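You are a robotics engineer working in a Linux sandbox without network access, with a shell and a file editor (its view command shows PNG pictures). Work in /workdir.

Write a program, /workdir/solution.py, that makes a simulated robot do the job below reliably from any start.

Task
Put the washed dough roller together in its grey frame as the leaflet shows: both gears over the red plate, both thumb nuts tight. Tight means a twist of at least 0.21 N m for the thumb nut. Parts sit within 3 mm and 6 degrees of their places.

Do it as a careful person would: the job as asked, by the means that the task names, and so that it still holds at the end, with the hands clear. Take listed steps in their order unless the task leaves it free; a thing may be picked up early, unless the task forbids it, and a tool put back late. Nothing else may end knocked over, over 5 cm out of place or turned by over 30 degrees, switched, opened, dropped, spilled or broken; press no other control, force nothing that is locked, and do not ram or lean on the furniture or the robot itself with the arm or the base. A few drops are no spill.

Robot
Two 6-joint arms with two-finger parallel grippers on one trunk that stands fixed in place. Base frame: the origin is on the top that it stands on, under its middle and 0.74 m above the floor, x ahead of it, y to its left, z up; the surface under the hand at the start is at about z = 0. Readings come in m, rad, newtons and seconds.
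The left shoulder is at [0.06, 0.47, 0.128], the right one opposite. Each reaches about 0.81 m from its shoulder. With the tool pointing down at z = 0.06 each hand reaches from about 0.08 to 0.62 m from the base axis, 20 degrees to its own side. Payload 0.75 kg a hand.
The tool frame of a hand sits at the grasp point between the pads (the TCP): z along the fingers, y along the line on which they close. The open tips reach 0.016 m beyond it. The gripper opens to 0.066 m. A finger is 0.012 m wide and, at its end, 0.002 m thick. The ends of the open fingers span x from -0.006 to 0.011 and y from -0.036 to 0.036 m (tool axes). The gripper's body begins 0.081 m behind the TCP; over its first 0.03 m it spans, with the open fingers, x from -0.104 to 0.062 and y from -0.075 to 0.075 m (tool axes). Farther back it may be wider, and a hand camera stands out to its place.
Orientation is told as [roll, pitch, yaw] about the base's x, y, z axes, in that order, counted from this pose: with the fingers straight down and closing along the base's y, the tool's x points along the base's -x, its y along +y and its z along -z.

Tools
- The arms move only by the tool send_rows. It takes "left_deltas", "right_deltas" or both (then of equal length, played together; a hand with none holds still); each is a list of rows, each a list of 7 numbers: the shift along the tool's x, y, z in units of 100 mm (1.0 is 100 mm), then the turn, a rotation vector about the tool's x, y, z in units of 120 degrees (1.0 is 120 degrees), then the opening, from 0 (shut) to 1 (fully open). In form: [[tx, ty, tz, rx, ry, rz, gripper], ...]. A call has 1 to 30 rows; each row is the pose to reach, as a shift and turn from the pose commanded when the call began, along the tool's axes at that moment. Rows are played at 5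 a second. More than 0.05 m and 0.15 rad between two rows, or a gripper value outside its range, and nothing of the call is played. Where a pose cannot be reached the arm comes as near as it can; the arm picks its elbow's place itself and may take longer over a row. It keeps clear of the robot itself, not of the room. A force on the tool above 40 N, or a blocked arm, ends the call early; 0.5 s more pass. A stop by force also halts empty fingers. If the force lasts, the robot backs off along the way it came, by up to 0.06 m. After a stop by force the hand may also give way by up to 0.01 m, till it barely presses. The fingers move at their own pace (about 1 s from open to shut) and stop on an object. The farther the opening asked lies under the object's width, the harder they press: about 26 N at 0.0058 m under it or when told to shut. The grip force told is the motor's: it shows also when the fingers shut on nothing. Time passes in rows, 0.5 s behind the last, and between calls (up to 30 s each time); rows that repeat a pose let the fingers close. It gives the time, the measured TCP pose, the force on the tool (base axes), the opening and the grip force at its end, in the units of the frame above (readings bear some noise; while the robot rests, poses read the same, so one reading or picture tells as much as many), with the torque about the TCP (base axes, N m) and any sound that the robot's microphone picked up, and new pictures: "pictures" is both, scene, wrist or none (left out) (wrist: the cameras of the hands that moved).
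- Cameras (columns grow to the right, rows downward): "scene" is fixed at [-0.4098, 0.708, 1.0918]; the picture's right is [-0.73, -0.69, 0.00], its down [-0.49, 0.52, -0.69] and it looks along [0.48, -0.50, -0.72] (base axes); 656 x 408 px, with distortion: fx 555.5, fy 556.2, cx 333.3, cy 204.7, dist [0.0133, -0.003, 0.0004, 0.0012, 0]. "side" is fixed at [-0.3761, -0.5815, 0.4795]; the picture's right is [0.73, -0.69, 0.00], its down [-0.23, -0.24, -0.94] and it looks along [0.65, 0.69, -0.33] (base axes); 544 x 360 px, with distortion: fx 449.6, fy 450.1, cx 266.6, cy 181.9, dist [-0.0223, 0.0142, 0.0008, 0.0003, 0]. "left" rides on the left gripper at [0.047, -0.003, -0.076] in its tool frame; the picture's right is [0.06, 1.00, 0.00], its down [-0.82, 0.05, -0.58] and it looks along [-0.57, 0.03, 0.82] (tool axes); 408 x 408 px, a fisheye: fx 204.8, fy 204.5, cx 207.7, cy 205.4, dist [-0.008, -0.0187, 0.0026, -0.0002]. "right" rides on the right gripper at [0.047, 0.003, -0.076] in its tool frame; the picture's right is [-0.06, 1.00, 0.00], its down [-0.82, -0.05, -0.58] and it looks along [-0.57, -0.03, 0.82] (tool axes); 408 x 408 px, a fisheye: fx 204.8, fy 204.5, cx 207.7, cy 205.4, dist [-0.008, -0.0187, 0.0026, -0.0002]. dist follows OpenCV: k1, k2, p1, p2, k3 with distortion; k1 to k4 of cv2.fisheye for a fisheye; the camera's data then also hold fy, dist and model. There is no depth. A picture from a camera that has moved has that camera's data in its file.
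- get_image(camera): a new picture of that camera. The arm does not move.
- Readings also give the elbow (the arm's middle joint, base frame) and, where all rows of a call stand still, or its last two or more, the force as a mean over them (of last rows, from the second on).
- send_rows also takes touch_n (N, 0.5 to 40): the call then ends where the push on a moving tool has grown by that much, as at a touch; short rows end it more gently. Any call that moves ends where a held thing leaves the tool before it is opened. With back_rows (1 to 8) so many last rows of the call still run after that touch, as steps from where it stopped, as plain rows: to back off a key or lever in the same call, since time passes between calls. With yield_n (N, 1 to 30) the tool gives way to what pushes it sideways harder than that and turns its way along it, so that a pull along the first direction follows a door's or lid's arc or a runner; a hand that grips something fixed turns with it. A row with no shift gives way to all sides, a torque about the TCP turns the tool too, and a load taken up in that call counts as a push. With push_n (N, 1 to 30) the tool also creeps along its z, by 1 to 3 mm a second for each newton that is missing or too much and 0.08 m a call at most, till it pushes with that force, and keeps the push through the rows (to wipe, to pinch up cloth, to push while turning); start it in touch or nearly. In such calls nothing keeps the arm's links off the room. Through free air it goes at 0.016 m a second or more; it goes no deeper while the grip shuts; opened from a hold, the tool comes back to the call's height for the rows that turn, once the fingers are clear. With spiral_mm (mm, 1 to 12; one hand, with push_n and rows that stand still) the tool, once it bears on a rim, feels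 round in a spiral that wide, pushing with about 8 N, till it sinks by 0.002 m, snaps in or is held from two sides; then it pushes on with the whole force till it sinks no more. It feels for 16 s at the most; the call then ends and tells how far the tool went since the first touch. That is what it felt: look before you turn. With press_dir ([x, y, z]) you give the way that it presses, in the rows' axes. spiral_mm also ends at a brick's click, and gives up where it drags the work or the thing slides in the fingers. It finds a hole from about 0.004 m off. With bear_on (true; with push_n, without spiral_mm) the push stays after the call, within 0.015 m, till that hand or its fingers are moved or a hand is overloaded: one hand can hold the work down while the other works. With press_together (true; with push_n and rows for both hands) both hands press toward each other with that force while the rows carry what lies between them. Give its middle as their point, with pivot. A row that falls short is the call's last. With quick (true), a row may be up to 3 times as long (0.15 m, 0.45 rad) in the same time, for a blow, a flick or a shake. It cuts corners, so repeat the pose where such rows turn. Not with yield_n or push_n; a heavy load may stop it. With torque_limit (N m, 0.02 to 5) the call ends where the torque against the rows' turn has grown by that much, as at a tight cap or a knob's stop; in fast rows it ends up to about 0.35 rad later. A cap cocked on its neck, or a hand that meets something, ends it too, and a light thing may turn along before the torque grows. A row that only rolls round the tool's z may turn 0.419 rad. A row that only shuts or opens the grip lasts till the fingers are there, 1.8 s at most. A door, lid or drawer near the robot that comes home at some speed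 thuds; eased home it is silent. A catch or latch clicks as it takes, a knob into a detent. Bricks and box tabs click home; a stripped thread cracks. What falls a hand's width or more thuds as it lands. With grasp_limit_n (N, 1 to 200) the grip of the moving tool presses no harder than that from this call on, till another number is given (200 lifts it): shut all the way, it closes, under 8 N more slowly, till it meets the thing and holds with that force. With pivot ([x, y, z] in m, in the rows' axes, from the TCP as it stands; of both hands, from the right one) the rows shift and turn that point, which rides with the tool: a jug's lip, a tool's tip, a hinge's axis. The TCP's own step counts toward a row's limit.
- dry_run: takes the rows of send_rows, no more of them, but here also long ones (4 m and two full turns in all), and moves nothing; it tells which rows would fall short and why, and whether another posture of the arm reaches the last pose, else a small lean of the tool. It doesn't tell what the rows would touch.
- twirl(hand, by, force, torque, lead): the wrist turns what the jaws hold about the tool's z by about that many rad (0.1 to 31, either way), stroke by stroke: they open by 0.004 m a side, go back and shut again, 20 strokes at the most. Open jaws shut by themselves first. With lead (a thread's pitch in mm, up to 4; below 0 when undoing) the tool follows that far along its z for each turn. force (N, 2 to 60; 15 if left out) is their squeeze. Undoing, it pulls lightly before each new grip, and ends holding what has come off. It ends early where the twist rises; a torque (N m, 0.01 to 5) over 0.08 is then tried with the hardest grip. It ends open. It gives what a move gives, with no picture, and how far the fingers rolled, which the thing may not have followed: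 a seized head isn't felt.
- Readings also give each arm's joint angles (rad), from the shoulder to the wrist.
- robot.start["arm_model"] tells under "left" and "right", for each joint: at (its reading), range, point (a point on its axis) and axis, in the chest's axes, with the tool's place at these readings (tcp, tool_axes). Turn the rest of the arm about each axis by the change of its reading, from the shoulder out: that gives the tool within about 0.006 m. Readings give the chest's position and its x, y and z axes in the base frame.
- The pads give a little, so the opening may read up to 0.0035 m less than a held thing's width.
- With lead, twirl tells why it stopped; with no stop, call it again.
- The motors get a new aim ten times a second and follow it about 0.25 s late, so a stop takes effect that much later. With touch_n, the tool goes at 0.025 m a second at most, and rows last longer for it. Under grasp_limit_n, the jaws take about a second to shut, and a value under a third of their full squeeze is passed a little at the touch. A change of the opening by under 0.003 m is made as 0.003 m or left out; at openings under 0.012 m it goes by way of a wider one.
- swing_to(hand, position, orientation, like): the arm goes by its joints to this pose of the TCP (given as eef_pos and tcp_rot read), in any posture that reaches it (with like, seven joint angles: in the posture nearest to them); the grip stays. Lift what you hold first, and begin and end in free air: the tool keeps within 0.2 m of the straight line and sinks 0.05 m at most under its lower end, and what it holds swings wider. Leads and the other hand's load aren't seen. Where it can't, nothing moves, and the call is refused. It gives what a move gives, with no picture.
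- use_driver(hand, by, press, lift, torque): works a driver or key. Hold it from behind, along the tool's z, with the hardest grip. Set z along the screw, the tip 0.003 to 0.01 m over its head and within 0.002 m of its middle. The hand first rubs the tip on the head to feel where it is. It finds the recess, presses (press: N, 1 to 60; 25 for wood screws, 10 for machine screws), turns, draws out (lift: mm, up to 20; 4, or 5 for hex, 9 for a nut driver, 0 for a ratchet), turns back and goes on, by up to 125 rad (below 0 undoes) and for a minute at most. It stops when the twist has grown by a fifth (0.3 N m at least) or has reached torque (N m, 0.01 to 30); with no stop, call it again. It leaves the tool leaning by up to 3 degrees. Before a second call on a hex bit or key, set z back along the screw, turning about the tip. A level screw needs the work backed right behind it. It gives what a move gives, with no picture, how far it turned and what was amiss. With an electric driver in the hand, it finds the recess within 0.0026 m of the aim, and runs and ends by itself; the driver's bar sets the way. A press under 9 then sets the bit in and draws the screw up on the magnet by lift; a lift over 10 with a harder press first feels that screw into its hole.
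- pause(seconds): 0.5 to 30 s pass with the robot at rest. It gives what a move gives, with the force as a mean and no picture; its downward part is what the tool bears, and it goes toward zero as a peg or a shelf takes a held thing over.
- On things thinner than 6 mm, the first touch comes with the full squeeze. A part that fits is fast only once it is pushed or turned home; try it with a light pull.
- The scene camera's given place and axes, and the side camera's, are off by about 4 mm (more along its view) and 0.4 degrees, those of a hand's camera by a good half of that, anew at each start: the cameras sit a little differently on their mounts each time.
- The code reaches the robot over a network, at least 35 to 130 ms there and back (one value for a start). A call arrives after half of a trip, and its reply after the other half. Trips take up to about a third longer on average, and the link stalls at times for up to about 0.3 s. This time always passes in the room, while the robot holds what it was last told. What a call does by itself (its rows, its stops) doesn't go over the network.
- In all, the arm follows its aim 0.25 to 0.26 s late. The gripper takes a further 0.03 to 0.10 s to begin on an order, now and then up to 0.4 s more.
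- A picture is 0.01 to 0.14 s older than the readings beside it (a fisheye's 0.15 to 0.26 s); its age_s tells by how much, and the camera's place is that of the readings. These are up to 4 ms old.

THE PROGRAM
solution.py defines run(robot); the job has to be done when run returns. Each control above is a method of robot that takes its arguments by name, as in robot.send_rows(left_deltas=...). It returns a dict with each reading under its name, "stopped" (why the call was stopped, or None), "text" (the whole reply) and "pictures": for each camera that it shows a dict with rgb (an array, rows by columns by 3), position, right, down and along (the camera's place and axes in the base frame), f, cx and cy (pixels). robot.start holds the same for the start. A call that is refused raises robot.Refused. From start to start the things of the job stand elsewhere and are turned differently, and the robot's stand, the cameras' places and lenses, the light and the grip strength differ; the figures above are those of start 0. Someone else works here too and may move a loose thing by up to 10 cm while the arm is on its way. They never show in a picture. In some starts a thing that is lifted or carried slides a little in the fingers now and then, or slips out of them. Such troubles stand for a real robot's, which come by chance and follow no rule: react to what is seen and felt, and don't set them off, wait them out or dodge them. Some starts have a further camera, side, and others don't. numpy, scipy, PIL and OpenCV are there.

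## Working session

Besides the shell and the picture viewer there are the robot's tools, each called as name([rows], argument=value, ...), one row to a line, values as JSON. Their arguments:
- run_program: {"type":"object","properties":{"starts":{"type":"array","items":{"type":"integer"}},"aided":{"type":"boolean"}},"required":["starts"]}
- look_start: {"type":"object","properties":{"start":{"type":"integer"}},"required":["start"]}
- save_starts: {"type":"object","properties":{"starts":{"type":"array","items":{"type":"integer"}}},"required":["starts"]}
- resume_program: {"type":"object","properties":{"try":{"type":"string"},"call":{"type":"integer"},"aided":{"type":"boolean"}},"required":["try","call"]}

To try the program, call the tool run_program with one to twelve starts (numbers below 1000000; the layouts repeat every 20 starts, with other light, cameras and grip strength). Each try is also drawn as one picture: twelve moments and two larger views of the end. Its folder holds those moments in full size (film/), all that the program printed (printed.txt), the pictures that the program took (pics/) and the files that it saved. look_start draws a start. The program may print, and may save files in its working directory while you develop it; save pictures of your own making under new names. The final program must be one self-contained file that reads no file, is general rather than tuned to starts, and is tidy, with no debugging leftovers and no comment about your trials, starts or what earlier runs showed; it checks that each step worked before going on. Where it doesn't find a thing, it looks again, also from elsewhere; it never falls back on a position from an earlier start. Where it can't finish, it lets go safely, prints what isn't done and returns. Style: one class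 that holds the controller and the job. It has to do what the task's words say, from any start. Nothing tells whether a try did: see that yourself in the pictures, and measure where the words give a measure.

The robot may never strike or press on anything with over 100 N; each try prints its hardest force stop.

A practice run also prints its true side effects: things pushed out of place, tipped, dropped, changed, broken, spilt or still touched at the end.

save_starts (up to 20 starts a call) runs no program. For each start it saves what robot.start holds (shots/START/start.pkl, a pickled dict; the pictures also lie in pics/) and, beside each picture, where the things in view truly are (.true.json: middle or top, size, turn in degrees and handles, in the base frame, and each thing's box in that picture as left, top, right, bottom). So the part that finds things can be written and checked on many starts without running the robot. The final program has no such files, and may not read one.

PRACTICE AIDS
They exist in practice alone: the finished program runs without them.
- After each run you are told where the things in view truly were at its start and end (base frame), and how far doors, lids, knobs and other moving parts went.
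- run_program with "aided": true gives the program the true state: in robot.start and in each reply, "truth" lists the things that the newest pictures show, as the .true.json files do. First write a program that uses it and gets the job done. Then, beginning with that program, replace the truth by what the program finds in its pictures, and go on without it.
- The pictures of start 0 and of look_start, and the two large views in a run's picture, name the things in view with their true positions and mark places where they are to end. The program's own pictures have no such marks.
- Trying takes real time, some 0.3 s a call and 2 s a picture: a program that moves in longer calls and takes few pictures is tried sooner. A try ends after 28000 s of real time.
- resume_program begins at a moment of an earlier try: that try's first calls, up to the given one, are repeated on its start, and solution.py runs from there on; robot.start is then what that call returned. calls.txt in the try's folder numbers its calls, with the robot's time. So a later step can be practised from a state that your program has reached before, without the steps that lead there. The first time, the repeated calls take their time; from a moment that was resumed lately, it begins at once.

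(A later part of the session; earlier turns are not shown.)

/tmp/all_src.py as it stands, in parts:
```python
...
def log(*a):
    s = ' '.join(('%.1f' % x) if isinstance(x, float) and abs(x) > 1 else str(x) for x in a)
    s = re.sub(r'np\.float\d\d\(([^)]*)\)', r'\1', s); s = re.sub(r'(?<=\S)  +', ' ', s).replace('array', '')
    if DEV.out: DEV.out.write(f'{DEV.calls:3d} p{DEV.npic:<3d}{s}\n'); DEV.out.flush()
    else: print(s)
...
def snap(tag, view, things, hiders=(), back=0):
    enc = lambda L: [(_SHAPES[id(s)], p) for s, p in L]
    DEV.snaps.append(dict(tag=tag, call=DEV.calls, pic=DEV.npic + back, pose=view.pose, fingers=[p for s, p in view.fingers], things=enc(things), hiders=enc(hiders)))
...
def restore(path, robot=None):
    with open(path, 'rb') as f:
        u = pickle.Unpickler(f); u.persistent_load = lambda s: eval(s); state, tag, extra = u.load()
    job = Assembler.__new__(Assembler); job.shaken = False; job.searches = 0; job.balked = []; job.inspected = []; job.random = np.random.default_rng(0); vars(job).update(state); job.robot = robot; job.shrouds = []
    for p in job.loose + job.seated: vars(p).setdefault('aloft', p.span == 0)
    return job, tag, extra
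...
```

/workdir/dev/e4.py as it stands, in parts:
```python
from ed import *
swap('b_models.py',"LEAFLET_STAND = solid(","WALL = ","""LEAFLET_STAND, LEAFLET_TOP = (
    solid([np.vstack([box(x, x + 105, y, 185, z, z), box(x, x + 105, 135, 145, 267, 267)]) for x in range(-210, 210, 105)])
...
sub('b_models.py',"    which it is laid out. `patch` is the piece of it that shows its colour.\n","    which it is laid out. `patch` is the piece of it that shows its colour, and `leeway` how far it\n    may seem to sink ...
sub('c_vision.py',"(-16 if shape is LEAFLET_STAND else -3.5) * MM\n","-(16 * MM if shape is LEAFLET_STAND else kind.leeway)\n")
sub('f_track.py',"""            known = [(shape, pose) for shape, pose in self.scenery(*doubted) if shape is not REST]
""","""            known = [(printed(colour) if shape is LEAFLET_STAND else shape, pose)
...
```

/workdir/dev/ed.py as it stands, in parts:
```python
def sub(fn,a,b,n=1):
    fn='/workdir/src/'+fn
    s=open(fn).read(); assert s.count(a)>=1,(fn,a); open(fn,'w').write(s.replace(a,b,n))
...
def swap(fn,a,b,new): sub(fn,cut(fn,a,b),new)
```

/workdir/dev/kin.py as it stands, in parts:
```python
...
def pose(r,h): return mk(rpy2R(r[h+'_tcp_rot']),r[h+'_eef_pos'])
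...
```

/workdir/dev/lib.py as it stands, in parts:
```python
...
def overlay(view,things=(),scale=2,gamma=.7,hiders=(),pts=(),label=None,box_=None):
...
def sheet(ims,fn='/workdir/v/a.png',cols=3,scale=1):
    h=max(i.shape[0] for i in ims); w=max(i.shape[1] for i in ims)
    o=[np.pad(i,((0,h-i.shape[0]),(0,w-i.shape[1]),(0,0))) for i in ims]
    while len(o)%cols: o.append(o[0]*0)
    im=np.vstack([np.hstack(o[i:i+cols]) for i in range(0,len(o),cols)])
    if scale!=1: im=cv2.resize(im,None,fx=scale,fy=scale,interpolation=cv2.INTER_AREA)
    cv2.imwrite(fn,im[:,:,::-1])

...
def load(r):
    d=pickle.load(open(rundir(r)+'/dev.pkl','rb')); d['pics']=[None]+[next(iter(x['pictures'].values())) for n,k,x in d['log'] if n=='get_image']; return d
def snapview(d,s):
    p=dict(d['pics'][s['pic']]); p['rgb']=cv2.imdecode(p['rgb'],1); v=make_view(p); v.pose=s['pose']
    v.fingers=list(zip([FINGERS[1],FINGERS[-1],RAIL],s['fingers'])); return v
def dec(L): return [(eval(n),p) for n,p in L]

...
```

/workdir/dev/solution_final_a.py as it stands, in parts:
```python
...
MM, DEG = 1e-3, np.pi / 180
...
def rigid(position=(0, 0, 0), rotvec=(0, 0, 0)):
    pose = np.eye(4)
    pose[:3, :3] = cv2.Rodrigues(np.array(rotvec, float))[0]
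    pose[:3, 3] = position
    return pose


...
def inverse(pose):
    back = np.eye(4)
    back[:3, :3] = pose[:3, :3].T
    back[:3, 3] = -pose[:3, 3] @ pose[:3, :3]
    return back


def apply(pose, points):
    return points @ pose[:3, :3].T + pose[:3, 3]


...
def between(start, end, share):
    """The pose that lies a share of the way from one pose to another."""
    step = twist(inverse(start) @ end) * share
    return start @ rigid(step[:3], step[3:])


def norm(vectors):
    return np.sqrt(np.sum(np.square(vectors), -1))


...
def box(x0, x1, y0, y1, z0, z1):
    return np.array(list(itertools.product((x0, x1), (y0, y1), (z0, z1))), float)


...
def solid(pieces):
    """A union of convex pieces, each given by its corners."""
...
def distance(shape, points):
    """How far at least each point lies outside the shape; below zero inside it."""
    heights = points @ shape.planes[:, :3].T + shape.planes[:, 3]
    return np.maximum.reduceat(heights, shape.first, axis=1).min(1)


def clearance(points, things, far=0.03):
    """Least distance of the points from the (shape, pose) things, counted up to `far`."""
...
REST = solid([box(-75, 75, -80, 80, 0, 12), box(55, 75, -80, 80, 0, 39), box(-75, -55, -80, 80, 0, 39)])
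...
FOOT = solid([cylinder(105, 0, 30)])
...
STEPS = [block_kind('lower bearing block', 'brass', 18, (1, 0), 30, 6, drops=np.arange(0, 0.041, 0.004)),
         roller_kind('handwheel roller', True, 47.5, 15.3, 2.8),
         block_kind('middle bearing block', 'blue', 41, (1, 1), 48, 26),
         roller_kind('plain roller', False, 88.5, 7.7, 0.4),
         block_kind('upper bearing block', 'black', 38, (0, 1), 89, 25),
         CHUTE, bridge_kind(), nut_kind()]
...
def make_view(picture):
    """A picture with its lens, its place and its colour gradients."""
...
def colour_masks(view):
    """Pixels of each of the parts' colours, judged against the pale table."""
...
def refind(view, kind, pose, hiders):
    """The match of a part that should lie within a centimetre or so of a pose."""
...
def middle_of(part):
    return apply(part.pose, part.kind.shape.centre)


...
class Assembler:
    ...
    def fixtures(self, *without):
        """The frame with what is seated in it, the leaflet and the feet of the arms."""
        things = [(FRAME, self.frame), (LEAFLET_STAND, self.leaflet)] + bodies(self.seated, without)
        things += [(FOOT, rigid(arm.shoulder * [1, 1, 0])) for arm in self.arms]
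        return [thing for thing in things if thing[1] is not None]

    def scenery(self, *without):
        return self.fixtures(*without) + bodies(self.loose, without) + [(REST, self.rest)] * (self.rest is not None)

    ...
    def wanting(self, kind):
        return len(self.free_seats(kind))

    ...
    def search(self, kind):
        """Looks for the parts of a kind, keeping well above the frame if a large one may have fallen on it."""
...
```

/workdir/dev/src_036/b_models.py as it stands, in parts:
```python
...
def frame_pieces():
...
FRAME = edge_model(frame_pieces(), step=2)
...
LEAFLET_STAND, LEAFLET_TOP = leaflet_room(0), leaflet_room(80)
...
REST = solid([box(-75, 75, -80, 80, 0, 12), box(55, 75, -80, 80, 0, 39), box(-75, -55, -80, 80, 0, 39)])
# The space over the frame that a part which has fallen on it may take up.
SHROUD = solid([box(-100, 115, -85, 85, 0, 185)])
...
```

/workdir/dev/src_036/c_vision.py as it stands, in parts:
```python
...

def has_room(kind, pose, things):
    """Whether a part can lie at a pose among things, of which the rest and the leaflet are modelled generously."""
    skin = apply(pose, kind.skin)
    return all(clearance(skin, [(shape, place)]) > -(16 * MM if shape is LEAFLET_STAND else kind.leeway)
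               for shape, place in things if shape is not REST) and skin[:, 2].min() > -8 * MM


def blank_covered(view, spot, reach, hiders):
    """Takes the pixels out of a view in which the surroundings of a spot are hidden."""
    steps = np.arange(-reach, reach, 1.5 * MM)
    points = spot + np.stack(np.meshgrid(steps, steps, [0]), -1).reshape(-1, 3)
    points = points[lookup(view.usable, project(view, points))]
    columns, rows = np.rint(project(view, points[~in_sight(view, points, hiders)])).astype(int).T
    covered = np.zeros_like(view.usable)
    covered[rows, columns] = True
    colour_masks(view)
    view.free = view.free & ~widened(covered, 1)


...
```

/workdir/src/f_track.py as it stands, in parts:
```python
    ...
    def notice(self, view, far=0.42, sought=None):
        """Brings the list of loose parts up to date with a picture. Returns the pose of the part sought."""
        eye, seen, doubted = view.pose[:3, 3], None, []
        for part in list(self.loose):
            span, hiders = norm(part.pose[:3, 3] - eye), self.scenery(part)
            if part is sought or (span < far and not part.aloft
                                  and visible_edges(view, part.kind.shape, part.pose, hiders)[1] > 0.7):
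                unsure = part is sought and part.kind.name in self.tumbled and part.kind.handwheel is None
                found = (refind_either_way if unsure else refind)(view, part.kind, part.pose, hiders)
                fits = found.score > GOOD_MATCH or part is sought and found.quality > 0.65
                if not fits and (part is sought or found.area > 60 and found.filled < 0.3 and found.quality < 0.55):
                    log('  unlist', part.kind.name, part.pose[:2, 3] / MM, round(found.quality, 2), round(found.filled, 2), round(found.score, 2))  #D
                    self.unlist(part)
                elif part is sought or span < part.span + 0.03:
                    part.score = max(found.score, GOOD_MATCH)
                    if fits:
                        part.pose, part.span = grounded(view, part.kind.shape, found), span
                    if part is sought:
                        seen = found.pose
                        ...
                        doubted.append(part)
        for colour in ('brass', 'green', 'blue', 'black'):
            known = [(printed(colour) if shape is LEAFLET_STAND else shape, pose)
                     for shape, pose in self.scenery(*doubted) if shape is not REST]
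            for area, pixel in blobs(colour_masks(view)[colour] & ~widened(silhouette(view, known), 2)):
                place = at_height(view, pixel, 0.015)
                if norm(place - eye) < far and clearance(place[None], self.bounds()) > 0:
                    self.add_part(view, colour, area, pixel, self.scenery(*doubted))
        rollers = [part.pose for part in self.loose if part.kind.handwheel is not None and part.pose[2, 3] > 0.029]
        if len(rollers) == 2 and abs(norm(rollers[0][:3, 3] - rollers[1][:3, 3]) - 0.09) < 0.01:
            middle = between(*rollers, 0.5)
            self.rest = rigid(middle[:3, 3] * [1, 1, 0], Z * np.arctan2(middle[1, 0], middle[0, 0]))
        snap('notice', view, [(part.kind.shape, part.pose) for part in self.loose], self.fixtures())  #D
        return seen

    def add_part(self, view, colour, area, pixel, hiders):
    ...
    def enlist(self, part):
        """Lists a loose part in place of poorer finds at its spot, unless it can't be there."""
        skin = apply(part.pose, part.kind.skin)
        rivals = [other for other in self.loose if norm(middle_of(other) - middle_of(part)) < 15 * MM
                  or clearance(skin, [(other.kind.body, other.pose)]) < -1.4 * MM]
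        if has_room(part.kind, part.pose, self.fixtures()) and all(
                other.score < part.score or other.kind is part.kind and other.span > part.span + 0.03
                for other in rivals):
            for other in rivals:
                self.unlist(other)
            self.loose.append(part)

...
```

```bash
cd /workdir && ls runs | sed 's/_start.*//' | sort | uniq -c | tr '\n' ' '; echo; ls runs/036_start148 | head -60 | tr '\n' ' '; echo; cat runs/041_start175/pics/559_left.json; echo; python - <<'E'
import json,glob
t=json.load(open(glob.glob('/workdir/shots/15/pics/*scene*.true.json')[0]))
for x in (t if isinstance(t,list) else t.get('things',t)):
    if 'rest' in x['name'] or 'nut' in x['name']: print(x)
E
cat dev/show.py | head -40; sed -n 175,403p src/e_job.py | grep -n "def " 
```

```text
      1 002       1 003       1 004       3 005       1 006       1 007       4 008       1 009       1 010       8 011       1 012       4 013      10 014      12 015       1 016      12 017      12 018      12 019       4 020       1 021       1 022       1 023       8 024       6 025      12 026       8 027      12 028       6 029       6 030       1 031       1 032       1 033       1 034       1 035      12 036       6 037       1 038       1 039      12 040      12 041 
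calls.txt dev.pkl film film.png log.txt pics printed.txt solution.py state_101_set_in.pkl state_121_plan.pkl state_134_set_in.pkl state_144_plan.pkl state_160_plan.pkl state_173_set_in.pkl state_184_plan.pkl state_194_set_in.pkl state_215_plan.pkl state_228_set_in.pkl state_244_plan.pkl state_260_set_in.pkl state_270_plan.pkl state_283_set_in.pkl state_295_plan.pkl state_309_set_in.pkl state_321_plan.pkl state_332_set_in.pkl state_342_plan.pkl state_352_set_in.pkl state_40_plan.pkl state_480_plan.pkl state_498_plan.pkl state_511_set_in.pkl state_52_set_in.pkl state_63_plan.pkl state_67_plan.pkl state_80_set_in.pkl state_91_plan.pkl 
{"position": [0.1927, 0.1668, 0.1422], "right": [0.2586, 0.9234, 0.2835], "down": [0.6917, -0.382, 0.6129], "along": [0.6743, 0.0376, -0.7375], "f": 204.8, "cx": 207.7, "cy": 205.4, "fy": 204.5, "dist": [-0.008, -0.0187, 0.0026, -0.0002], "model": "fisheye", "age_s": 0.221}
{'name': 'thumb nut', 'centre': [0.586, 0.279, 0.008], 'size': [0.03, 0.03, 0.016], 'yaw': 38.0, 'tilt': 0, 'foot_top_z': [0.0, 0.016], 'box': [189, 235, 201, 245]}
{'name': 'thumb nut', 'centre': [0.434, -0.356, 0.008], 'size': [0.03, 0.03, 0.016], 'yaw': -133.0, 'tilt': 0, 'foot_top_z': [0.0, 0.016], 'box': [361, 138, 370, 146]}
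{'name': 'roller rest', 'centre': [0.221, 0.253, 0.02], 'size': [0.15, 0.16, 0.039], 'yaw': -111.0, 'tilt': 0, 'foot_top_z': [0.0, 0.039], 'box': [255, 273, 333, 352]}
"""show.py run pics(e.g. 3,5-9) [scale] [cols] [raw] [x0,y0,x1,y1]"""
from lib import *
d=load(sys.argv[1]); want=[]
for t in sys.argv[2].split(','):
    a=t.split('-'); want+=list(range(int(a[0]),int(a[-1])+1))
sc=float(sys.argv[3]) if len(sys.argv)>3 else 1.1; ims=[]
raw=len(sys.argv)>5 and sys.argv[5]=='raw'; bx=eval(sys.argv[6]) if len(sys.argv)>6 else None
for n in want:
    S=[s for s in d['snaps'] if s['pic']==n]
    if S:
        s=S[-1]; ims.append(overlay(snapview(d,s),[] if raw else dec(s['things']),sc,hiders=dec(s['hiders']),label=f"p{n} c{s['call']} {s['tag']}",box_=bx))
    elif n<len(d['pics']):
        p=dict(d['pics'][n]); p['rgb']=cv2.imdecode(p['rgb'],1); ims.append(overlay(make_view(p),[],sc,label=f'p{n}',box_=bx))
sheet(ims,cols=int(sys.argv[4]) if len(sys.argv)>4 else 4)
3:    def set_jaws(self, arm, opening):
9:    def regain_aim(self, arm):
25:    def fixtures(self, *without):
31:    def scenery(self, *without):
34:    def bounds(self):
37:    def obstacles(self, *without):
41:    def keeping_off(self, spaces):
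47:    def climbs(self, arm, q):
57:    def route(self, arm, end):
64:        def room(q):
69:        def lack(path, enough=np.inf):
80:        def best_link(climbs, via):
101:    def travel(self, arm, goal):
108:    def go(self, arm, end):
115:    def park(self, arm):
122:    def find_mount(self, arm, start):
136:    def look(self, arm):
142:    def place_view(self, arm, view):
149:    def search_frame(self, view):
159:    def fit_frame(self, view, pose, hiders=(), rough=False):
165:    def sight_frame(self, arm, view):
182:    def calibrate(self):
184:        def unpack(values):
188:        def misses(values):
207:    def shift_all(self, shift):
214:    def find_leaflet(self, views):
```

```bash
cd /workdir && cp solution.py dev/solution_final_a.py && cp -r src dev/src_040 && python build.py dev && cd dev && cat lib.py | head -40 && sed -n 197,222p ../src/e_job.py && sed -n 308,323p ../src/e_job.py && cat > u1.py <<'E'
from lib import *
import glob,collections
for run in sorted(glob.glob('/workdir/runs/0[23][68]_*')):
    seen={}
    for f in sorted(glob.glob(run+'/state_*_plan.pkl'),key=lambda f:int(f.split('_')[-2])):
        try: job,_,_=restore(f)
        except Exception as e: continue
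        for k in STEPS:
            P=sorted([p for p in job.loose if p.kind is k],key=lambda p:-p.score)
            if len(P)>job.wanting(k)>0 or any(job.rest is not None and k.handwheel is None and clearance(middle_of(p)[None],[(REST,job.rest)])<0.005 for p in P):
                key=(k.name,tuple(tuple(np.round(middle_of(p)[:2]/0.03).astype(int)) for p in P))
                seen.setdefault(key,(f.split('_')[-2],[(tuple(np.round(middle_of(p)[:2]/MM).astype(int).tolist()),round(float(p.score),2),round(float(p.span),2),None if job.rest is None else round(clearance(middle_of(p)[None],[(REST,job.rest)])/MM)) for p in P],job.wanting(k)))
    if seen: print(run[14:], job.rest is not None)
    for k,v in list(seen.items())[:3]: print('   ',k[0],v)
E
python u1.py
```

```text
2417 lines
"""dev access to the final-style sources"""
import sys,glob,os,pickle,json,time
_src=''.join(open(f).read() for f in sorted(glob.glob('/workdir/src/[a-z]_*.py')))
_src+=open('/workdir/dev/devtail.py').read()
open('/tmp/all_src.py','w').write(_src)
exec(compile(_src,'/tmp/all_src.py','exec'))
np.set_printoptions(suppress=True,precision=2,linewidth=170)
def shot(n): return pickle.load(open(f'/workdir/shots/{n}/start.pkl','rb'))
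def truth(n): return json.load(open(f'/workdir/shots/{n}/all.json'))
def overlay(view,things=(),scale=2,gamma=.7,hiders=(),pts=(),label=None,box_=None):
    im=(255*(np.clip(view.rgb,0,255)/255)**gamma).astype(np.uint8)
    im=cv2.resize(im,None,fx=scale,fy=scale,interpolation=cv2.INTER_CUBIC)
    cols=[(255,0,0),(0,255,255),(255,0,255),(0,255,0),(255,255,0),(0,0,255)]
    P=[apply(p,s.points[visible_edges(view,s,p,[h for h in hiders if h[1] is not p],700)[0]]) for s,p in things]+list(pts)
    for i,X_ in enumerate(P):
        if len(X_):
            for u in (project(view,X_)+.5)*scale-.5:
                if abs(u).max()<9999: cv2.circle(im,(int(u[0]*8),int(u[1]*8)),min(7,max(1,int(scale*2.5))),cols[i%6],-1,cv2.LINE_AA,3)
    if box_ is not None:
        x0,y0,x1,y1=[int(v*scale) for v in box_]; im=np.ascontiguousarray(im[y0:y1,x0:x1])
    if label is not None: cv2.putText(im,str(label),(4,16),0,.55,(0,0,0),3); cv2.putText(im,str(label),(4,16),0,.55,(255,255,0),1)
    return im
def sheet(ims,fn='/workdir/v/a.png',cols=3,scale=1):
    h=max(i.shape[0] for i in ims); w=max(i.shape[1] for i in ims)
    o=[np.pad(i,((0,h-i.shape[0]),(0,w-i.shape[1]),(0,0))) for i in ims]
    while len(o)%cols: o.append(o[0]*0)
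    im=np.vstack([np.hstack(o[i:i+cols]) for i in range(0,len(o),cols)])
    if scale!=1: im=cv2.resize(im,None,fx=scale,fy=scale,interpolation=cv2.INTER_AREA)
    cv2.imwrite(fn,im[:,:,::-1])

def rundir(r):
    return sorted(glob.glob(f'/workdir/runs/{int(r):03d}_*' if str(r).isdigit() else f'/workdir/runs/{r}'))[0]
def load(r):
    d=pickle.load(open(rundir(r)+'/dev.pkl','rb')); d['pics']=[None]+[next(iter(x['pictures'].values())) for n,k,x in d['log'] if n=='get_image']; return d
def snapview(d,s):
    p=dict(d['pics'][s['pic']]); p['rgb']=cv2.imdecode(p['rgb'],1); v=make_view(p); v.pose=s['pose']
    v.fingers=list(zip([FINGERS[1],FINGERS[-1],RAIL],s['fingers'])); return v
def dec(L): return [(eval(n),p) for n,p in L]

def unpack_reply(r):
    # ------------------------------------------------------------ getting about

    def fixtures(self, *without):
        """The frame with what is seated in it, the leaflet and the feet of the arms."""
        things = [(FRAME, self.frame), (LEAFLET_STAND, self.leaflet)] + bodies(self.seated, without)
        things += [(FOOT, rigid(arm.shoulder * [1, 1, 0])) for arm in self.arms]
        return [thing for thing in things if thing[1] is not None]

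    def scenery(self, *without):
        return self.fixtures(*without) + bodies(self.loose, without) + [(REST, self.rest)] * (self.rest is not None)

    def bounds(self):
        return [(WALL, self.leaflet)] * (self.leaflet is not None) + [(TRUNK, np.eye(4))]

    def obstacles(self, *without):
        return self.scenery(*without) + self.bounds() + self.shrouds

    @contextmanager
    def keeping_off(self, spaces):
        """Keeps the hands out of some spaces for a while."""
        before, self.shrouds = self.shrouds, self.shrouds + spaces
        yield
        self.shrouds = before

    def climbs(self, arm, q):
        """Ways up from some joints, as lists of joints, lowest first: straight, slanting outward, leaning back."""
        arm.lens = {key: vars(view)[key] for key in ('fisheye', 'focal', 'centre', 'dist', 'usable')}

    def look(self, arm):
        picture = self.robot.get_image(camera=arm.name)['pictures'][arm.name]
        view = make_view(picture)
        arm.q = view.q = solve_joints(arm, view.pose @ inverse(arm.told_mount), arm.q[5])
        return self.place_view(arm, view)

    def place_view(self, arm, view):
        """Gives a picture that was just taken the true places of its camera and of the fingers."""
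        arm.tool, view.pose = true_tool(arm, view.q), true_camera(arm, view.q, arm.errors)
        view.fingers = [(FINGERS[side], arm.tool @ rigid(Y * side * arm.width / 2)) for side in FINGERS]
        view.fingers.append((RAIL, arm.tool))
        return view

    def search_frame(self, view):
026_start128 True
    upper bearing block ('40', [((190, 18), 0.69, 0.32, 30), ((389, -93), 0.56, 0.32, 30), ((252, 29), 0.5, 0.31, 30)], 2)
    upper bearing block ('260', [((392, -97), 0.65, 0.21, 30), ((252, 29), 0.5, 0.31, 30)], 1)
026_start131 True
    upper bearing block ('40', [((252, -142), 0.75, 0.34, 30), ((455, -86), 0.67, 0.34, 30), ((254, 30), 0.55, 0.31, 30)], 2)
026_start133 True
    thumb nut ('40', [((488, 369), 0.85, 0.31, 30), ((541, -257), 0.72, 0.33, 30), ((267, 197), 0.5, 0.43, -7)], 2)
    thumb nut ('513', [((543, -262), 0.8, 0.19, 30), ((267, 197), 0.5, 0.43, -7)], 1)
028_start137 True
    thumb nut ('40', [((340, -316), 0.83, 0.27, 30), ((459, 260), 0.8, 0.3, 30), ((206, 161), 0.5, 0.4, -5)], 2)
    thumb nut ('476', [((339, -317), 0.83, 0.18, 30), ((206, 161), 0.5, 0.4, -4)], 1)
028_start142 True
    upper bearing block ('40', [((355, -189), 0.78, 0.32, 30), ((262, -248), 0.67, 0.3, 30), ((249, 27), 0.5, 0.31, 30)], 2)
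    upper bearing block ('85', [((261, -249), 0.76, 0.25, 30), ((353, -188), 0.69, 0.2, 30), ((249, 27), 0.5, 0.31, 30)], 2)
    upper bearing block ('233', [((262, -247), 0.66, 0.2, 30), ((249, 27), 0.5, 0.31, 30)], 1)
036_start152 True
    upper bearing block ('40', [((185, 94), 0.66, 0.31, 30), ((363, -109), 0.66, 0.31, 30), ((254, 27), 0.5, 0.32, 30)], 2)
    upper bearing block ('66', [((362, -113), 0.77, 0.26, 30), ((185, 94), 0.66, 0.31, 30), ((254, 27), 0.5, 0.32, 30)], 2)
    upper bearing block ('252', [((363, -108), 0.61, 0.21, 30), ((254, 27), 0.5, 0.32, 30)], 1)
036_start155 True
    thumb nut ('40', [((586, 277), 0.81, 0.36, 30), ((434, -361), 0.78, 0.29, 30), ((244, 168), 0.5, 0.4, -6)], 2)
    thumb nut ('234', [((440, -360), 0.84, 0.22, 30), ((586, 277), 0.81, 0.36, 30), ((244, 168), 0.5, 0.4, -6)], 2)
    thumb nut ('558', [((586, 277), 0.81, 0.36, 30), ((244, 168), 0.5, 0.4, -6)], 1)
```

```bash
cd /workdir/dev && cat > u2.py <<'E'
from lib import *
import re,collections
from multiprocessing import Pool
def one(run):
    out=[]
    try: d=load(run.split('/')[-1])
    except Exception: return out
    kind=None; place=None
    for l in open(run+'/log.txt'):
        b=l[8:].strip()
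        if b.startswith('PLAN'):
            kind=next(k for k in STEPS if k.name in b); place=np.array([float(x) for x in re.search(r'\[([^\]]*)\]',b).group(1).split()])*MM
        if b.startswith('close look') and 'False' not in b:
            n=int(l[5:8]); S=[s for s in d['snaps'] if s['pic']==n and s['tag']=='notice']
            if not S: continue
            s=S[-1]; v=snapview(d,s); T=dec(s['things'])
            C=[t for t in T if t[0] is kind.shape]
            if not C: continue
            t=min(C,key=lambda t:norm(t[1][:3,3]-place))
            hid=dec(s['hiders'])+[o for o in T if o is not t]
            f=refind(v,kind,t[1],hid)
            out.append((kind.name,f.quality,f.filled,f.score,run[14:],n))
    return out
runs=sorted(glob.glob('/workdir/runs/0[23][68]_*')+glob.glob('/workdir/runs/037_*'))
with Pool(2) as p: R=sum(p.map(one,runs),[])
pickle.dump(R,open('/tmp/close.pkl','wb'))
for k in STEPS:
    A=np.array([r[1:4] for r in R if r[0]==k.name])
    print(k.name,len(A),'q',np.percentile(A[:,0],[0,2,10,50]),'fill',np.percentile(A[:,1],[0,2,10,50]),'score',np.percentile(A[:,2],[0,2,10,50]))
for r in R:
    if r[3]<.6 or r[2]<.5: print(r[0],np.array(r[1:4]),r[4:])
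E
time python u2.py; cat > u3.py <<'E'
from lib import *
from PIL import Image
kind=STEPS[-1]; ims=[]
for n in ['557','559','561','573','575','577','593','595']:
    p=json.load(open(f'/workdir/runs/041_start175/pics/{n}_left.json')); p['rgb']=np.array(Image.open(f'/workdir/runs/041_start175/pics/{n}_left.png').convert('RGB'))
    v=make_view(p); m=colour_masks(v)['brass']
    best=max((refind(v,kind,rigid([x,y,0]),[]) for x in np.arange(.22,.281,.012) for y in np.arange(.14,.2,.012)),key=lambda f:f.quality+f.score)
    print(n,m.sum(),best.pose[:3,3]/MM,round(best.quality,2),round(best.filled,2),round(best.score,2))
    v.rgb=v.rgb.copy(); v.rgb[m]=(255,0,255)
    ims.append(overlay(v,[(kind.shape,best.pose)],0.95,label=n))
sheet(ims,cols=4)
E
python u3.py
```

```text
557 44 [ 251.54  175.13    1.58] 0.58 0.0 0.17
559 4 [252.53 176.25  -1.25] 0.58 0.0 0.17
561 34 [ 253.85  176.35    0.36] 0.57 0.0 0.17
573 36 [ 241.74  190.74    4.33] 0.55 0.0 0.16
575 25 [240.1  198.83  -1.53] 0.57 0.0 0.17
577 0 [263.   172.44  -0.66] 0.57 0.0 0.17
593 35 [265.85 197.95  -5.81] 0.56 0.0 0.17
595 32 [271.02 172.02  -2.78] 0.59 0.0 0.18multiprocessing.pool.RemoteTraceback: 
"""
Traceback (most recent call last):
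  File "/workdir/dev/u2.py", line 14, in one
    n=int(l[5:8]); S=[s for s in d['snaps'] if s['pic']==n and s['tag']=='notice']
ValueError: invalid literal for int() with base 10: 'p43'
"""

The above exception was the direct cause of the following exception:

Traceback (most recent call last):
  File "/workdir/dev/u2.py", line 25, in <module>
    with Pool(2) as p: R=sum(p.map(one,runs),[])
                             ~~~~~^^^^^^^^^^
ValueError: invalid literal for int() with base 10: 'p43'

real	1m4.714s
user	1m52.326s
sys	0m1.014s
```

View /workdir/v/a.png

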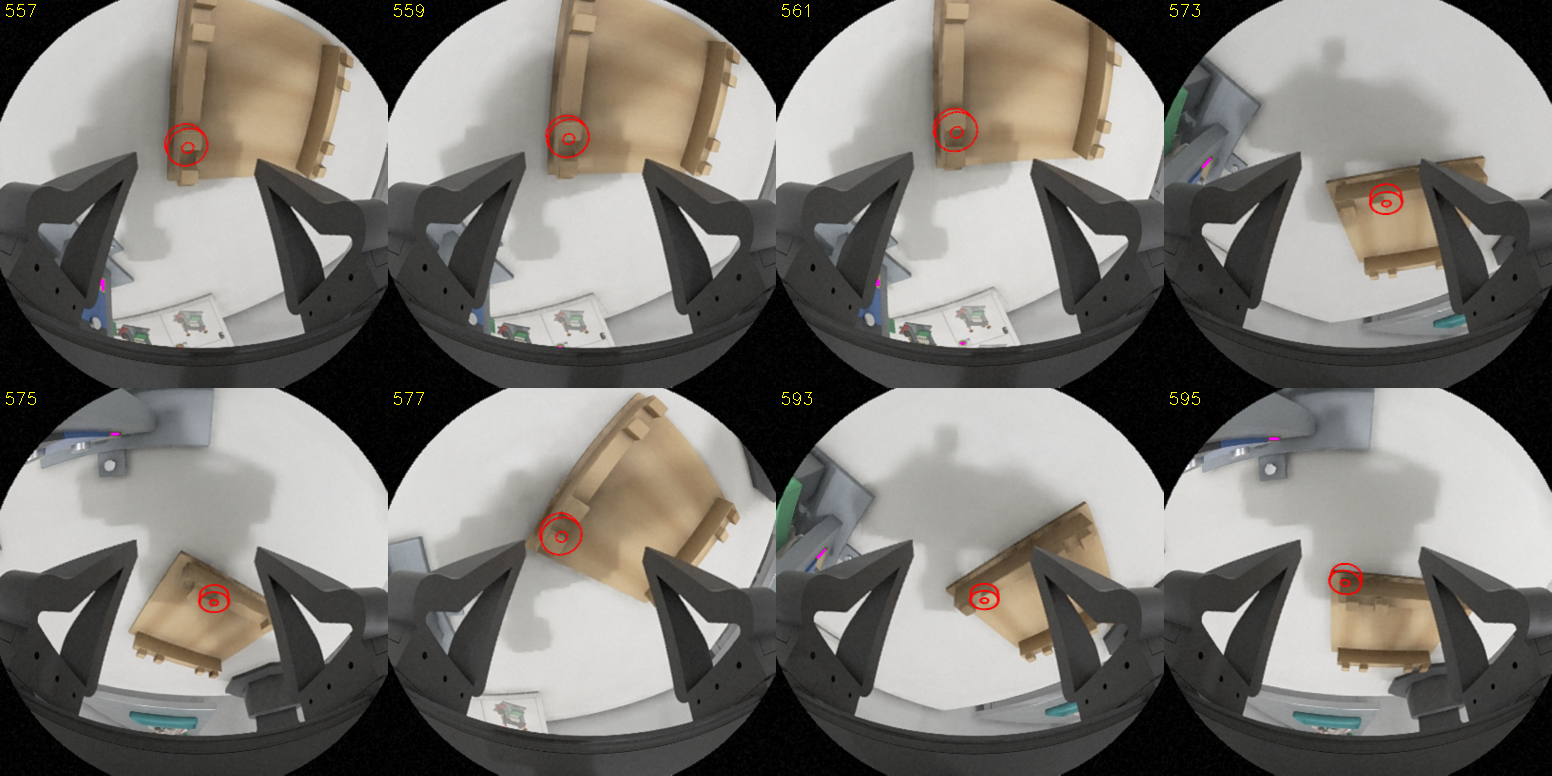

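```bash
cd /workdir/dev && sed -i "s/n=int(l\[5:8\]);/n=int(re.search(r'p(\\\\d+)',l).group(1));/" u2.py && sed -i "s/b=l\[8:\].strip()/b=re.sub(r'^ *\\\\d+ p\\\\d+ *','',l).strip()/" u2.py && time python u2.py
```

```text
lower bearing block 110 q [ 0.72  0.75  0.76  0.8 ] fill [ 0.21  0.3   0.78  0.88] score [ 0.41  0.49  0.75  0.8 ]
handwheel roller 47 q [ 0.72  0.73  0.75  0.77] fill [ 0.37  0.37  0.4   0.5 ] score [ 0.72  0.73  0.75  0.77]
middle bearing block 103 q [ 0.68  0.74  0.78  0.8 ] fill [ 0.74  0.76  0.77  0.82] score [ 0.68  0.74  0.78  0.8 ]
plain roller 42 q [ 0.72  0.72  0.73  0.75] fill [ 0.35  0.35  0.41  0.54] score [ 0.72  0.72  0.73  0.75]
upper bearing block 116 q [ 0.6   0.7   0.74  0.79] fill [ 0.67  0.7   0.89  0.96] score [ 0.49  0.52  0.55  0.61]
dough chute 107 q [ 0.7   0.71  0.74  0.8 ] fill [ 0.72  0.89  0.94  0.97] score [ 0.66  0.7   0.73  0.8 ]
bridge bar 50 q [ 0.75  0.76  0.77  0.8 ] fill [ 0.53  0.54  0.55  0.75] score [ 0.56  0.59  0.61  0.69]
thumb nut 206 q [ 0.69  0.71  0.78  0.82] fill [ 0.13  0.66  0.84  0.88] score [ 0.36  0.67  0.78  0.82]
handwheel roller [ 0.76  0.44  0.76] ('026_start124', 30)
plain roller [ 0.73  0.43  0.73] ('026_start124', 44)
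upper bearing block [ 0.7   0.91  0.57] ('026_start124', 54)
handwheel roller [ 0.78  0.41  0.78] ('026_start125', 28)
upper bearing block [ 0.77  0.95  0.56] ('026_start125', 53)
handwheel roller [ 0.79  0.49  0.79] ('026_start126', 27)
plain roller [ 0.76  0.49  0.76] ('026_start126', 45)
upper bearing block [ 0.81  0.99  0.58] ('026_start126', 50)
upper bearing block [ 0.84  0.99  0.57] ('026_start126', 54)
lower bearing block [ 0.81  0.27  0.46] ('026_start127', 19)
upper bearing block [ 0.82  0.99  0.56] ('026_start127', 60)
handwheel roller [ 0.77  0.44  0.77] ('026_start128', 28)
plain roller [ 0.75  0.36  0.75] ('026_start128', 46)
upper bearing block [ 0.79  0.99  0.56] ('026_start128', 51)
handwheel roller [ 0.77  0.47  0.77] ('026_start129', 29)
plain roller [ 0.73  0.44  0.73] ('026_start129', 44)
upper bearing block [ 0.68  0.91  0.53] ('026_start129', 49)
upper bearing block [ 0.82  0.97  0.54] ('026_start130', 52)
upper bearing block [ 0.79  1.    0.55] ('026_start131', 58)
upper bearing block [ 0.74  1.    0.49] ('026_start132', 52)
handwheel roller [ 0.77  0.49  0.77] ('026_start133', 31)
upper bearing block [ 0.79  0.97  0.53] ('026_start133', 49)
upper bearing block [ 0.78  1.    0.53] ('026_start133', 56)
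plain roller [ 0.73  0.37  0.73] ('026_start134', 43)
upper bearing block [ 0.77  0.99  0.59] ('026_start134', 52)
upper bearing block [ 0.77  0.77  0.58] ('026_start135', 51)
upper bearing block [ 0.78  0.9   0.59] ('026_start135', 57)
upper bearing block [ 0.77  0.91  0.59] ('026_start135', 58)
handwheel roller [ 0.78  0.39  0.78] ('028_start136', 29)
handwheel roller [ 0.76  0.37  0.76] ('028_start137', 28)
plain roller [ 0.72  0.48  0.72] ('028_start137', 41)
upper bearing block [ 0.78  0.89  0.58] ('028_start137', 50)
upper bearing block [ 0.75  0.96  0.58] ('028_start138', 50)
upper bearing block [ 0.79  0.89  0.59] ('028_start138', 54)
bridge bar [ 0.75  0.54  0.56] ('028_start138', 67)
upper bearing block [ 0.81  1.    0.58] ('028_start139', 58)
lower bearing block [ 0.82  0.44  0.61] ('028_start140', 26)
handwheel roller [ 0.78  0.49  0.78] ('028_start140', 30)
upper bearing block [ 0.77  1.    0.52] ('028_start140', 48)
plain roller [ 0.74  0.44  0.74] ('028_start142', 40)
upper bearing block [ 0.79  0.94  0.57] ('028_start142', 49)
upper bearing block [ 0.82  1.    0.58] ('028_start142', 52)
handwheel roller [ 0.79  0.45  0.79] ('028_start143', 27)
plain roller [ 0.76  0.41  0.76] ('028_start143', 44)
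upper bearing block [ 0.82  0.95  0.6 ] ('028_start143', 49)
upper bearing block [ 0.79  0.99  0.58] ('028_start143', 60)
handwheel roller [ 0.77  0.44  0.77] ('028_start144', 30)
handwheel roller [ 0.77  0.4   0.77] ('028_start145', 27)
upper bearing block [ 0.71  0.96  0.56] ('028_start145', 55)
plain roller [ 0.73  0.45  0.73] ('028_start146', 40)
upper bearing block [ 0.76  1.    0.56] ('028_start146', 45)
upper bearing block [ 0.79  0.99  0.56] ('028_start146', 49)
lower bearing block [ 0.8   0.26  0.45] ('028_start147', 19)
upper bearing block [ 0.82  0.99  0.55] ('028_start147', 56)
handwheel roller [ 0.78  0.39  0.78] ('036_start148', 29)
plain roller [ 0.75  0.45  0.75] ('036_start148', 45)
upper bearing block [ 0.82  1.    0.56] ('036_start148', 50)
handwheel roller [ 0.78  0.42  0.78] ('036_start149', 27)
plain roller [ 0.75  0.43  0.75] ('036_start149', 42)
upper bearing block [ 0.7   0.92  0.53] ('036_start149', 47)
upper bearing block [ 0.71  0.91  0.54] ('036_start149', 51)
upper bearing block [ 0.83  1.    0.56] ('036_start149', 54)
handwheel roller [ 0.77  0.49  0.77] ('036_start150', 27)
upper bearing block [ 0.8   0.99  0.55] ('036_start150', 45)
upper bearing block [ 0.74  0.97  0.6 ] ('036_start150', 49)
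upper bearing block [ 0.69  0.99  0.59] ('036_start151', 56)
upper bearing block [ 0.79  1.    0.56] ('036_start151', 59)
handwheel roller [ 0.78  0.47  0.78] ('036_start152', 31)
upper bearing block [ 0.79  1.    0.52] ('036_start152', 50)
upper bearing block [ 0.79  0.97  0.59] ('036_start153', 48)
upper bearing block [ 0.6   0.81  0.55] ('036_start153', 56)
upper bearing block [ 0.8   1.    0.57] ('036_start153', 61)
plain roller [ 0.74  0.37  0.74] ('036_start154', 43)
handwheel roller [ 0.78  0.38  0.78] ('036_start155', 29)
upper bearing block [ 0.79  0.69  0.6 ] ('036_start155', 48)
upper bearing block [ 0.8   0.67  0.59] ('036_start155', 49)
handwheel roller [ 0.78  0.37  0.78] ('036_start156', 27)
plain roller [ 0.75  0.45  0.75] ('036_start156', 41)
upper bearing block [ 0.78  0.98  0.58] ('036_start156', 50)
handwheel roller [ 0.77  0.43  0.77] ('036_start157', 28)
handwheel roller [ 0.77  0.44  0.77] ('036_start158', 27)
upper bearing block [ 0.75  0.95  0.58] ('036_start158', 45)
bridge bar [ 0.79  0.55  0.59] ('036_start158', 62)
upper bearing block [ 0.78  0.99  0.58] ('036_start159', 58)
upper bearing block [ 0.75  0.96  0.53] ('037_start25', 98)
lower bearing block [ 0.8   0.21  0.41] ('037_start27', 19)
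handwheel roller [ 0.77  0.5   0.77] ('037_start27', 27)
handwheel roller [ 0.79  0.44  0.79] ('037_start37', 27)
upper bearing block [ 0.81  0.98  0.57] ('037_start37', 61)
upper bearing block [ 0.77  0.96  0.59] ('037_start39', 48)
upper bearing block [ 0.83  0.98  0.59] ('037_start39', 61)
bridge bar [ 0.78  0.54  0.59] ('037_start40', 152)
handwheel roller [ 0.77  0.49  0.77] ('037_start42', 27)
plain roller [ 0.73  0.35  0.73] ('037_start42', 41)
upper bearing block [ 0.74  0.96  0.56] ('037_start42', 46)
upper bearing block [ 0.82  0.99  0.53] ('037_start42', 52)
upper bearing block [ 0.73  0.99  0.58] ('037_start42', 64)
thumb nut [ 0.83  0.13  0.36] ('038_start39', 133)
real	1m6.251s
user	1m57.888s
sys	0m0.745s
```

```bash
cd /workdir/dev && python - <<'E'
from ed import *
sub('b_models.py','''# The space over the frame that a part''','''# What these two surely fill, carried on into the table so that nothing counts as lying under them.
FRAME.core = solid(frame_pieces() + [box(-85, 115, -75, 75, -50, 8)])
REST.core = solid([box(-71, 71, -76, 76, -50, 5)])
# The space over the frame that a part''')
swap('c_vision.py','def has_room','def blank_covered','''def has_room(kind, pose, things):
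    """Whether a part can lie at a pose among things, of which the leaflet is modelled generously."""
    skin = apply(pose, kind.skin)
    return skin[:, 2].min() > -8 * MM and all(
        clearance(skin, [(getattr(shape, 'core', shape), place)]) > -(16 * MM if shape is LEAFLET_STAND else kind.leeway)
        for shape, place in things)


''')
sub('c_vision.py','''        clearance(skin, [(getattr(shape, 'core', shape), place)]) > -(16 * MM if shape is LEAFLET_STAND else kind.leeway)
        for shape, place in things)''','''        clearance(skin, [(getattr(shape, 'core', shape), place)])
        > -(16 * MM if shape is LEAFLET_STAND else kind.leeway) for shape, place in things)''')
sub('f_track.py','''or part is sought and found.quality > 0.65
''','''or part is sought and found.quality > 0.65 and found.filled > 0.05
''')
sub('f_track.py','''        rollers = [part.pose for part in self.loose if part.kind.handwheel is not None and part.pose[2, 3] > 0.029]
        if len(rollers) == 2 and abs(norm(rollers[0][:3, 3] - rollers[1][:3, 3]) - 0.09) < 0.01:
            middle = between(*rollers, 0.5)
            self.rest = rigid(middle[:3, 3] * [1, 1, 0], Z * np.arctan2(middle[1, 0], middle[0, 0]))
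        snap('notice', view, [(part.kind.shape, part.pose) for part in self.loose], self.fixtures())  #D
        return seen
''','''        self.find_rest()
        snap('notice', view, [(part.kind.shape, part.pose) for part in self.loose], self.fixtures())  #D
        return seen

    def find_rest(self):
        """Places the rest under the two rollers, and forgets whatever seemed to lie on the table there."""
        rollers = [part.pose for part in self.loose if part.kind.handwheel is not None and part.pose[2, 3] > 0.029]
        if len(rollers) == 2 and abs(norm(rollers[0][:3, 3] - rollers[1][:3, 3]) - 0.09) < 0.01:
            middle = between(*rollers, 0.5)
            self.rest = rigid(middle[:3, 3] * [1, 1, 0], Z * np.arctan2(middle[1, 0], middle[0, 0]))
            self.loose = [part for part in self.loose if has_room(part.kind, part.pose, [(REST, self.rest)])]
''')
sub('f_track.py','''        if has_room(part.kind, part.pose, self.fixtures()) and all(''','''        if has_room(part.kind, part.pose, self.scenery(*self.loose)) and all(''')
E
cat > u4.py <<'E'
from lib import *
import glob
n=0;seen=set()
for run in sorted(glob.glob('/workdir/runs/02[4-9]_*')+glob.glob('/workdir/runs/03*')):
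    for f in sorted(glob.glob(run+'/state_*_plan.pkl'),key=lambda f:int(f.split('_')[-2])):
        try: job,_,_=restore(f)
        except Exception as e: continue
        for p in job.loose:
            n+=1
            T=[(FRAME,job.frame)]+[(REST,job.rest)]*(job.rest is not None)
            if not has_room(p.kind,p.pose,T):
                key=(run,p.kind.name,tuple(np.round(middle_of(p)/0.02).astype(int)))
                if key not in seen:
                    seen.add(key); sk=apply(p.pose,p.kind.skin)
                    print(run[14:],f.split('_')[-2],p.kind.name,middle_of(p)/MM,round(p.score,2),round(p.span,2),p.aloft,[round(clearance(sk,[(s.core,q)])/MM,1) for s,q in T],round(clearance(sk,T[:1])/MM,1))
print(n)
E
python u4.py
```

```text
024_start14 40 upper bearing block [ 255.08   32.62   19.  ] 0.56 0.31 False [np.float64(-8.0), 30.0] -2.8
024_start2 40 upper bearing block [ 248.26   32.54   19.  ] 0.52 0.32 False [np.float64(-8.0), 30.0] -2.3
025_start2 40 upper bearing block [ 249.4    31.52   19.  ] 0.53 0.32 False [np.float64(-8.0), 30.0] -1.4
026_start128 40 upper bearing block [ 252.07   28.66   19.  ] 0.5 0.31 False [np.float64(-8.0), 30.0] -0.4
026_start131 40 upper bearing block [ 254.02   30.44   19.  ] 0.55 0.31 False [np.float64(-8.0), 30.0] -0.4
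027_start4 40 upper bearing block [ 251.51   27.71   19.  ] 0.53 0.32 False [np.float64(-8.0), 30.0] -0.4
027_start4 275 upper bearing block [ 282.45   26.32   19.  ] 0.55 0.23 False [np.float64(-8.0), 30.0] -0.5
028_start142 40 upper bearing block [ 248.95   27.18   19.  ] 0.5 0.31 False [np.float64(-8.0), 30.0] -0.4
029_start8 162 upper bearing block [ 251.14   29.35   19.  ] 0.5 0.31 False [np.float64(-8.0), 30.0] -0.4
030_start26 346 upper bearing block [ 248.53   29.74   19.  ] 0.54 0.31 False [np.float64(-8.0), 30.0] -1.9
036_start152 40 upper bearing block [ 253.7    26.78   19.  ] 0.5 0.32 False [np.float64(-8.0), 30.0] -0.4
8167
```

```bash
cd /workdir/dev && cat > u5.py <<'E'
from lib import *
for f in ['026_start133','028_start137','036_start155']:
    job,_,_=restore(f'/workdir/runs/{f}/state_40_plan.pkl')
    for p in job.loose:
        if p.kind.pitch and p.score<.55:
            sk=apply(inverse(job.rest)@p.pose,p.kind.skin); print(f,apply(inverse(job.rest),middle_of(p))/MM,np.sort(sk[:,2])[:12]/MM,distance(REST.core,sk).min()/MM)
for k in STEPS: print(k.name,[np.sort(apply(r,k.skin)[:,2])[[0,3,8]]/MM for r in k.rests])
E
python u5.py
```

```text
026_start133 [ 62.36  47.12   8.  ] [ 5.5  5.5  5.5  5.5  5.5  5.5  5.5  5.5  5.5  5.5  5.5  5.5] 0.5000000000000066
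028_start137 [ 69.69  49.39   8.  ] [ 5.5  5.5  5.5  5.5  5.5  5.5  5.5  5.5  5.5  5.5  5.5  5.5] 0.49999999994201905
036_start155 [ 69.06  47.96   8.  ] [ 5.5  5.5  5.5  5.5  5.5  5.5  5.5  5.5  5.5  5.5  5.5  5.5] 0.5000000000191397
lower bearing block [array([ 0.,  0.,  0.]), array([ 0.  ,  0.  ,  3.29]), array([ 4.,  4.,  4.]), array([ 0.,  0.,  0.])]
handwheel roller [array([ 0.  ,  0.33,  1.89])]
middle bearing block [array([ 0.,  0.,  0.]), array([ 0.,  0.,  0.]), array([ 4.,  4.,  4.])]
plain roller [array([ 0.02,  0.09,  0.91])]
upper bearing block [array([ 0.,  0.,  0.]), array([ 0.,  0.,  0.]), array([ 4.,  4.,  4.]), array([ 0.,  0.,  0.])]
dough chute [array([ 0.,  0.,  0.]), array([-0., -0., -0.]), array([ 0.,  0.,  0.])]
bridge bar [array([ 0.,  0.,  0.]), array([ 0.,  0.,  0.]), array([ 0.,  0.,  0.])]
thumb nut [array([ 5.5,  5.5,  5.5]), array([ 0.  ,  0.17,  1.01]), array([ 0.,  0.,  0.])]
```

```bash
cd /workdir/dev && python - <<'E'
from ed import *
sub('c_vision.py','''    skin = apply(pose, kind.skin)
    return skin[:, 2].min() > -8 * MM and all(''','''    skin = apply(pose, np.vstack([kind.skin, kind.body.corners]))
    return skin[:, 2].min() > -8 * MM and all(''')
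E
sed -i 's/if not has_room(p.kind,p.pose,T):/if not has_room(p.kind,p.pose,job.scenery(*job.loose)):/' u4.py && python u4.py | sed 's/np.float64//g'; cat > u6.py <<'E'
from lib import *
import glob,collections
M=collections.defaultdict(list); seen=set()
for run in sorted(glob.glob('/workdir/runs/02[4-9]_*')+glob.glob('/workdir/runs/03*')):
    for f in glob.glob(run+'/state_*_plan.pkl'):
        try: job,_,_=restore(f)
        except Exception as e: continue
        for p in job.loose:
            key=(run,p.kind.name,tuple(np.round(middle_of(p)/0.002).astype(int)))
            if key in seen or p.score<.57 and p.span>.2: continue
            seen.add(key)
            sk=apply(p.pose,np.vstack([p.kind.skin,p.kind.body.corners]))
            for s,q in job.scenery(*job.loose):
                c=clearance(sk,[(getattr(s,'core',s),q)])
                M['rest' if s is REST else 'frame' if s is FRAME else 'leaflet' if s is LEAFLET_STAND else 'foot' if s is FOOT else 'seated'].append((round(float(c/MM),1),p.kind.name[:6],run[14:]))
for k,v in M.items(): print(k,sorted(v)[:7])
E
python u6.py
```

```text
024_start14 40 upper bearing block [ 255.08   32.62   19.  ] 0.56 0.31 False [(-8.0), 30.0] -2.8
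024_start2 40 upper bearing block [ 248.26   32.54   19.  ] 0.52 0.32 False [(-8.0), 30.0] -2.3
025_start2 40 upper bearing block [ 249.4    31.52   19.  ] 0.53 0.32 False [(-8.0), 30.0] -1.4
026_start128 40 upper bearing block [ 252.07   28.66   19.  ] 0.5 0.31 False [(-8.0), 30.0] -0.4
026_start131 40 upper bearing block [ 254.02   30.44   19.  ] 0.55 0.31 False [(-8.0), 30.0] -0.4
026_start133 40 thumb nut [ 267.17  197.15    8.  ] 0.5 0.43 False [30.0, (0.5)] 30.0
027_start10 466 upper bearing block [241.61 -88.24  70.92] 0.54 0.0 True [(0.7), 30.0] 0.7
027_start4 40 upper bearing block [ 251.51   27.71   19.  ] 0.53 0.32 False [(-8.0), 30.0] -0.4
027_start4 275 upper bearing block [ 282.45   26.32   19.  ] 0.55 0.23 False [(-8.0), 30.0] -0.5
028_start137 40 thumb nut [ 205.86  160.51    8.  ] 0.5 0.4 False [30.0, (0.5)] 30.0
028_start142 40 upper bearing block [ 248.95   27.18   19.  ] 0.5 0.31 False [(-8.0), 30.0] -0.4
029_start8 162 upper bearing block [ 251.14   29.35   19.  ] 0.5 0.31 False [(-8.0), 30.0] -0.4
030_start26 346 upper bearing block [ 248.53   29.74   19.  ] 0.54 0.31 False [(-8.0), 30.0] -1.9
030_start35 40 thumb nut [ 244.9   166.81    8.  ] 0.5 0.4 False [30.0, (0.5)] 30.0
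033_start35 320 thumb nut [ 244.9   166.81    8.  ] 0.5 0.4 False [30.0, (0.5)] 30.0
036_start152 40 upper bearing block [ 253.7    26.78   19.  ] 0.5 0.32 False [(-8.0), 30.0] -0.4
036_start155 40 thumb nut [ 244.12  168.1     8.  ] 0.5 0.4 False [30.0, (0.5)] 30.0
8167
frame [(-3.4, 'plain ', '029_start18'), (-3.1, 'upper ', '027_start4'), (-2.8, 'upper ', '027_start10'), (-2.7, 'plain ', '029_start1'), (-2.1, 'dough ', '030_start23'), (-1.1, 'upper ', '027_start4'), (-0.7, 'bridge', '036_start151')]
leaflet [(-9.2, 'handwh', '029_start19'), (-6.3, 'bridge', '037_start37'), (-5.4, 'bridge', '037_start37'), (-4.7, 'thumb ', '037_start39'), (-4.7, 'upper ', '037_start25'), (-1.0, 'upper ', '039_start25'), (-1.0, 'upper ', '039_start25')]
foot [(5.6, 'thumb ', '028_start143'), (5.6, 'thumb ', '030_start23'), (5.6, 'thumb ', '030_start23'), (5.8, 'thumb ', '027_start3'), (6.5, 'thumb ', '037_start39'), (6.9, 'thumb ', '038_start39'), (7.0, 'thumb ', '037_start39')]
rest [(6.8, 'handwh', '029_start18'), (10.0, 'plain ', '027_start4'), (10.0, 'plain ', '029_start1'), (10.0, 'plain ', '030_start21'), (10.2, 'upper ', '037_start39'), (10.9, 'handwh', '024_start1'), (10.9, 'handwh', '024_start11')]
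seated [(-5.8, 'upper ', '027_start10'), (-3.0, 'plain ', '029_start19'), (-3.0, 'upper ', '027_start10'), (-2.5, 'upper ', '027_start10'), (-1.6, 'plain ', '029_start19'), (-1.6, 'upper ', '027_start10'), (-1.6, 'upper ', '027_start10')]
```

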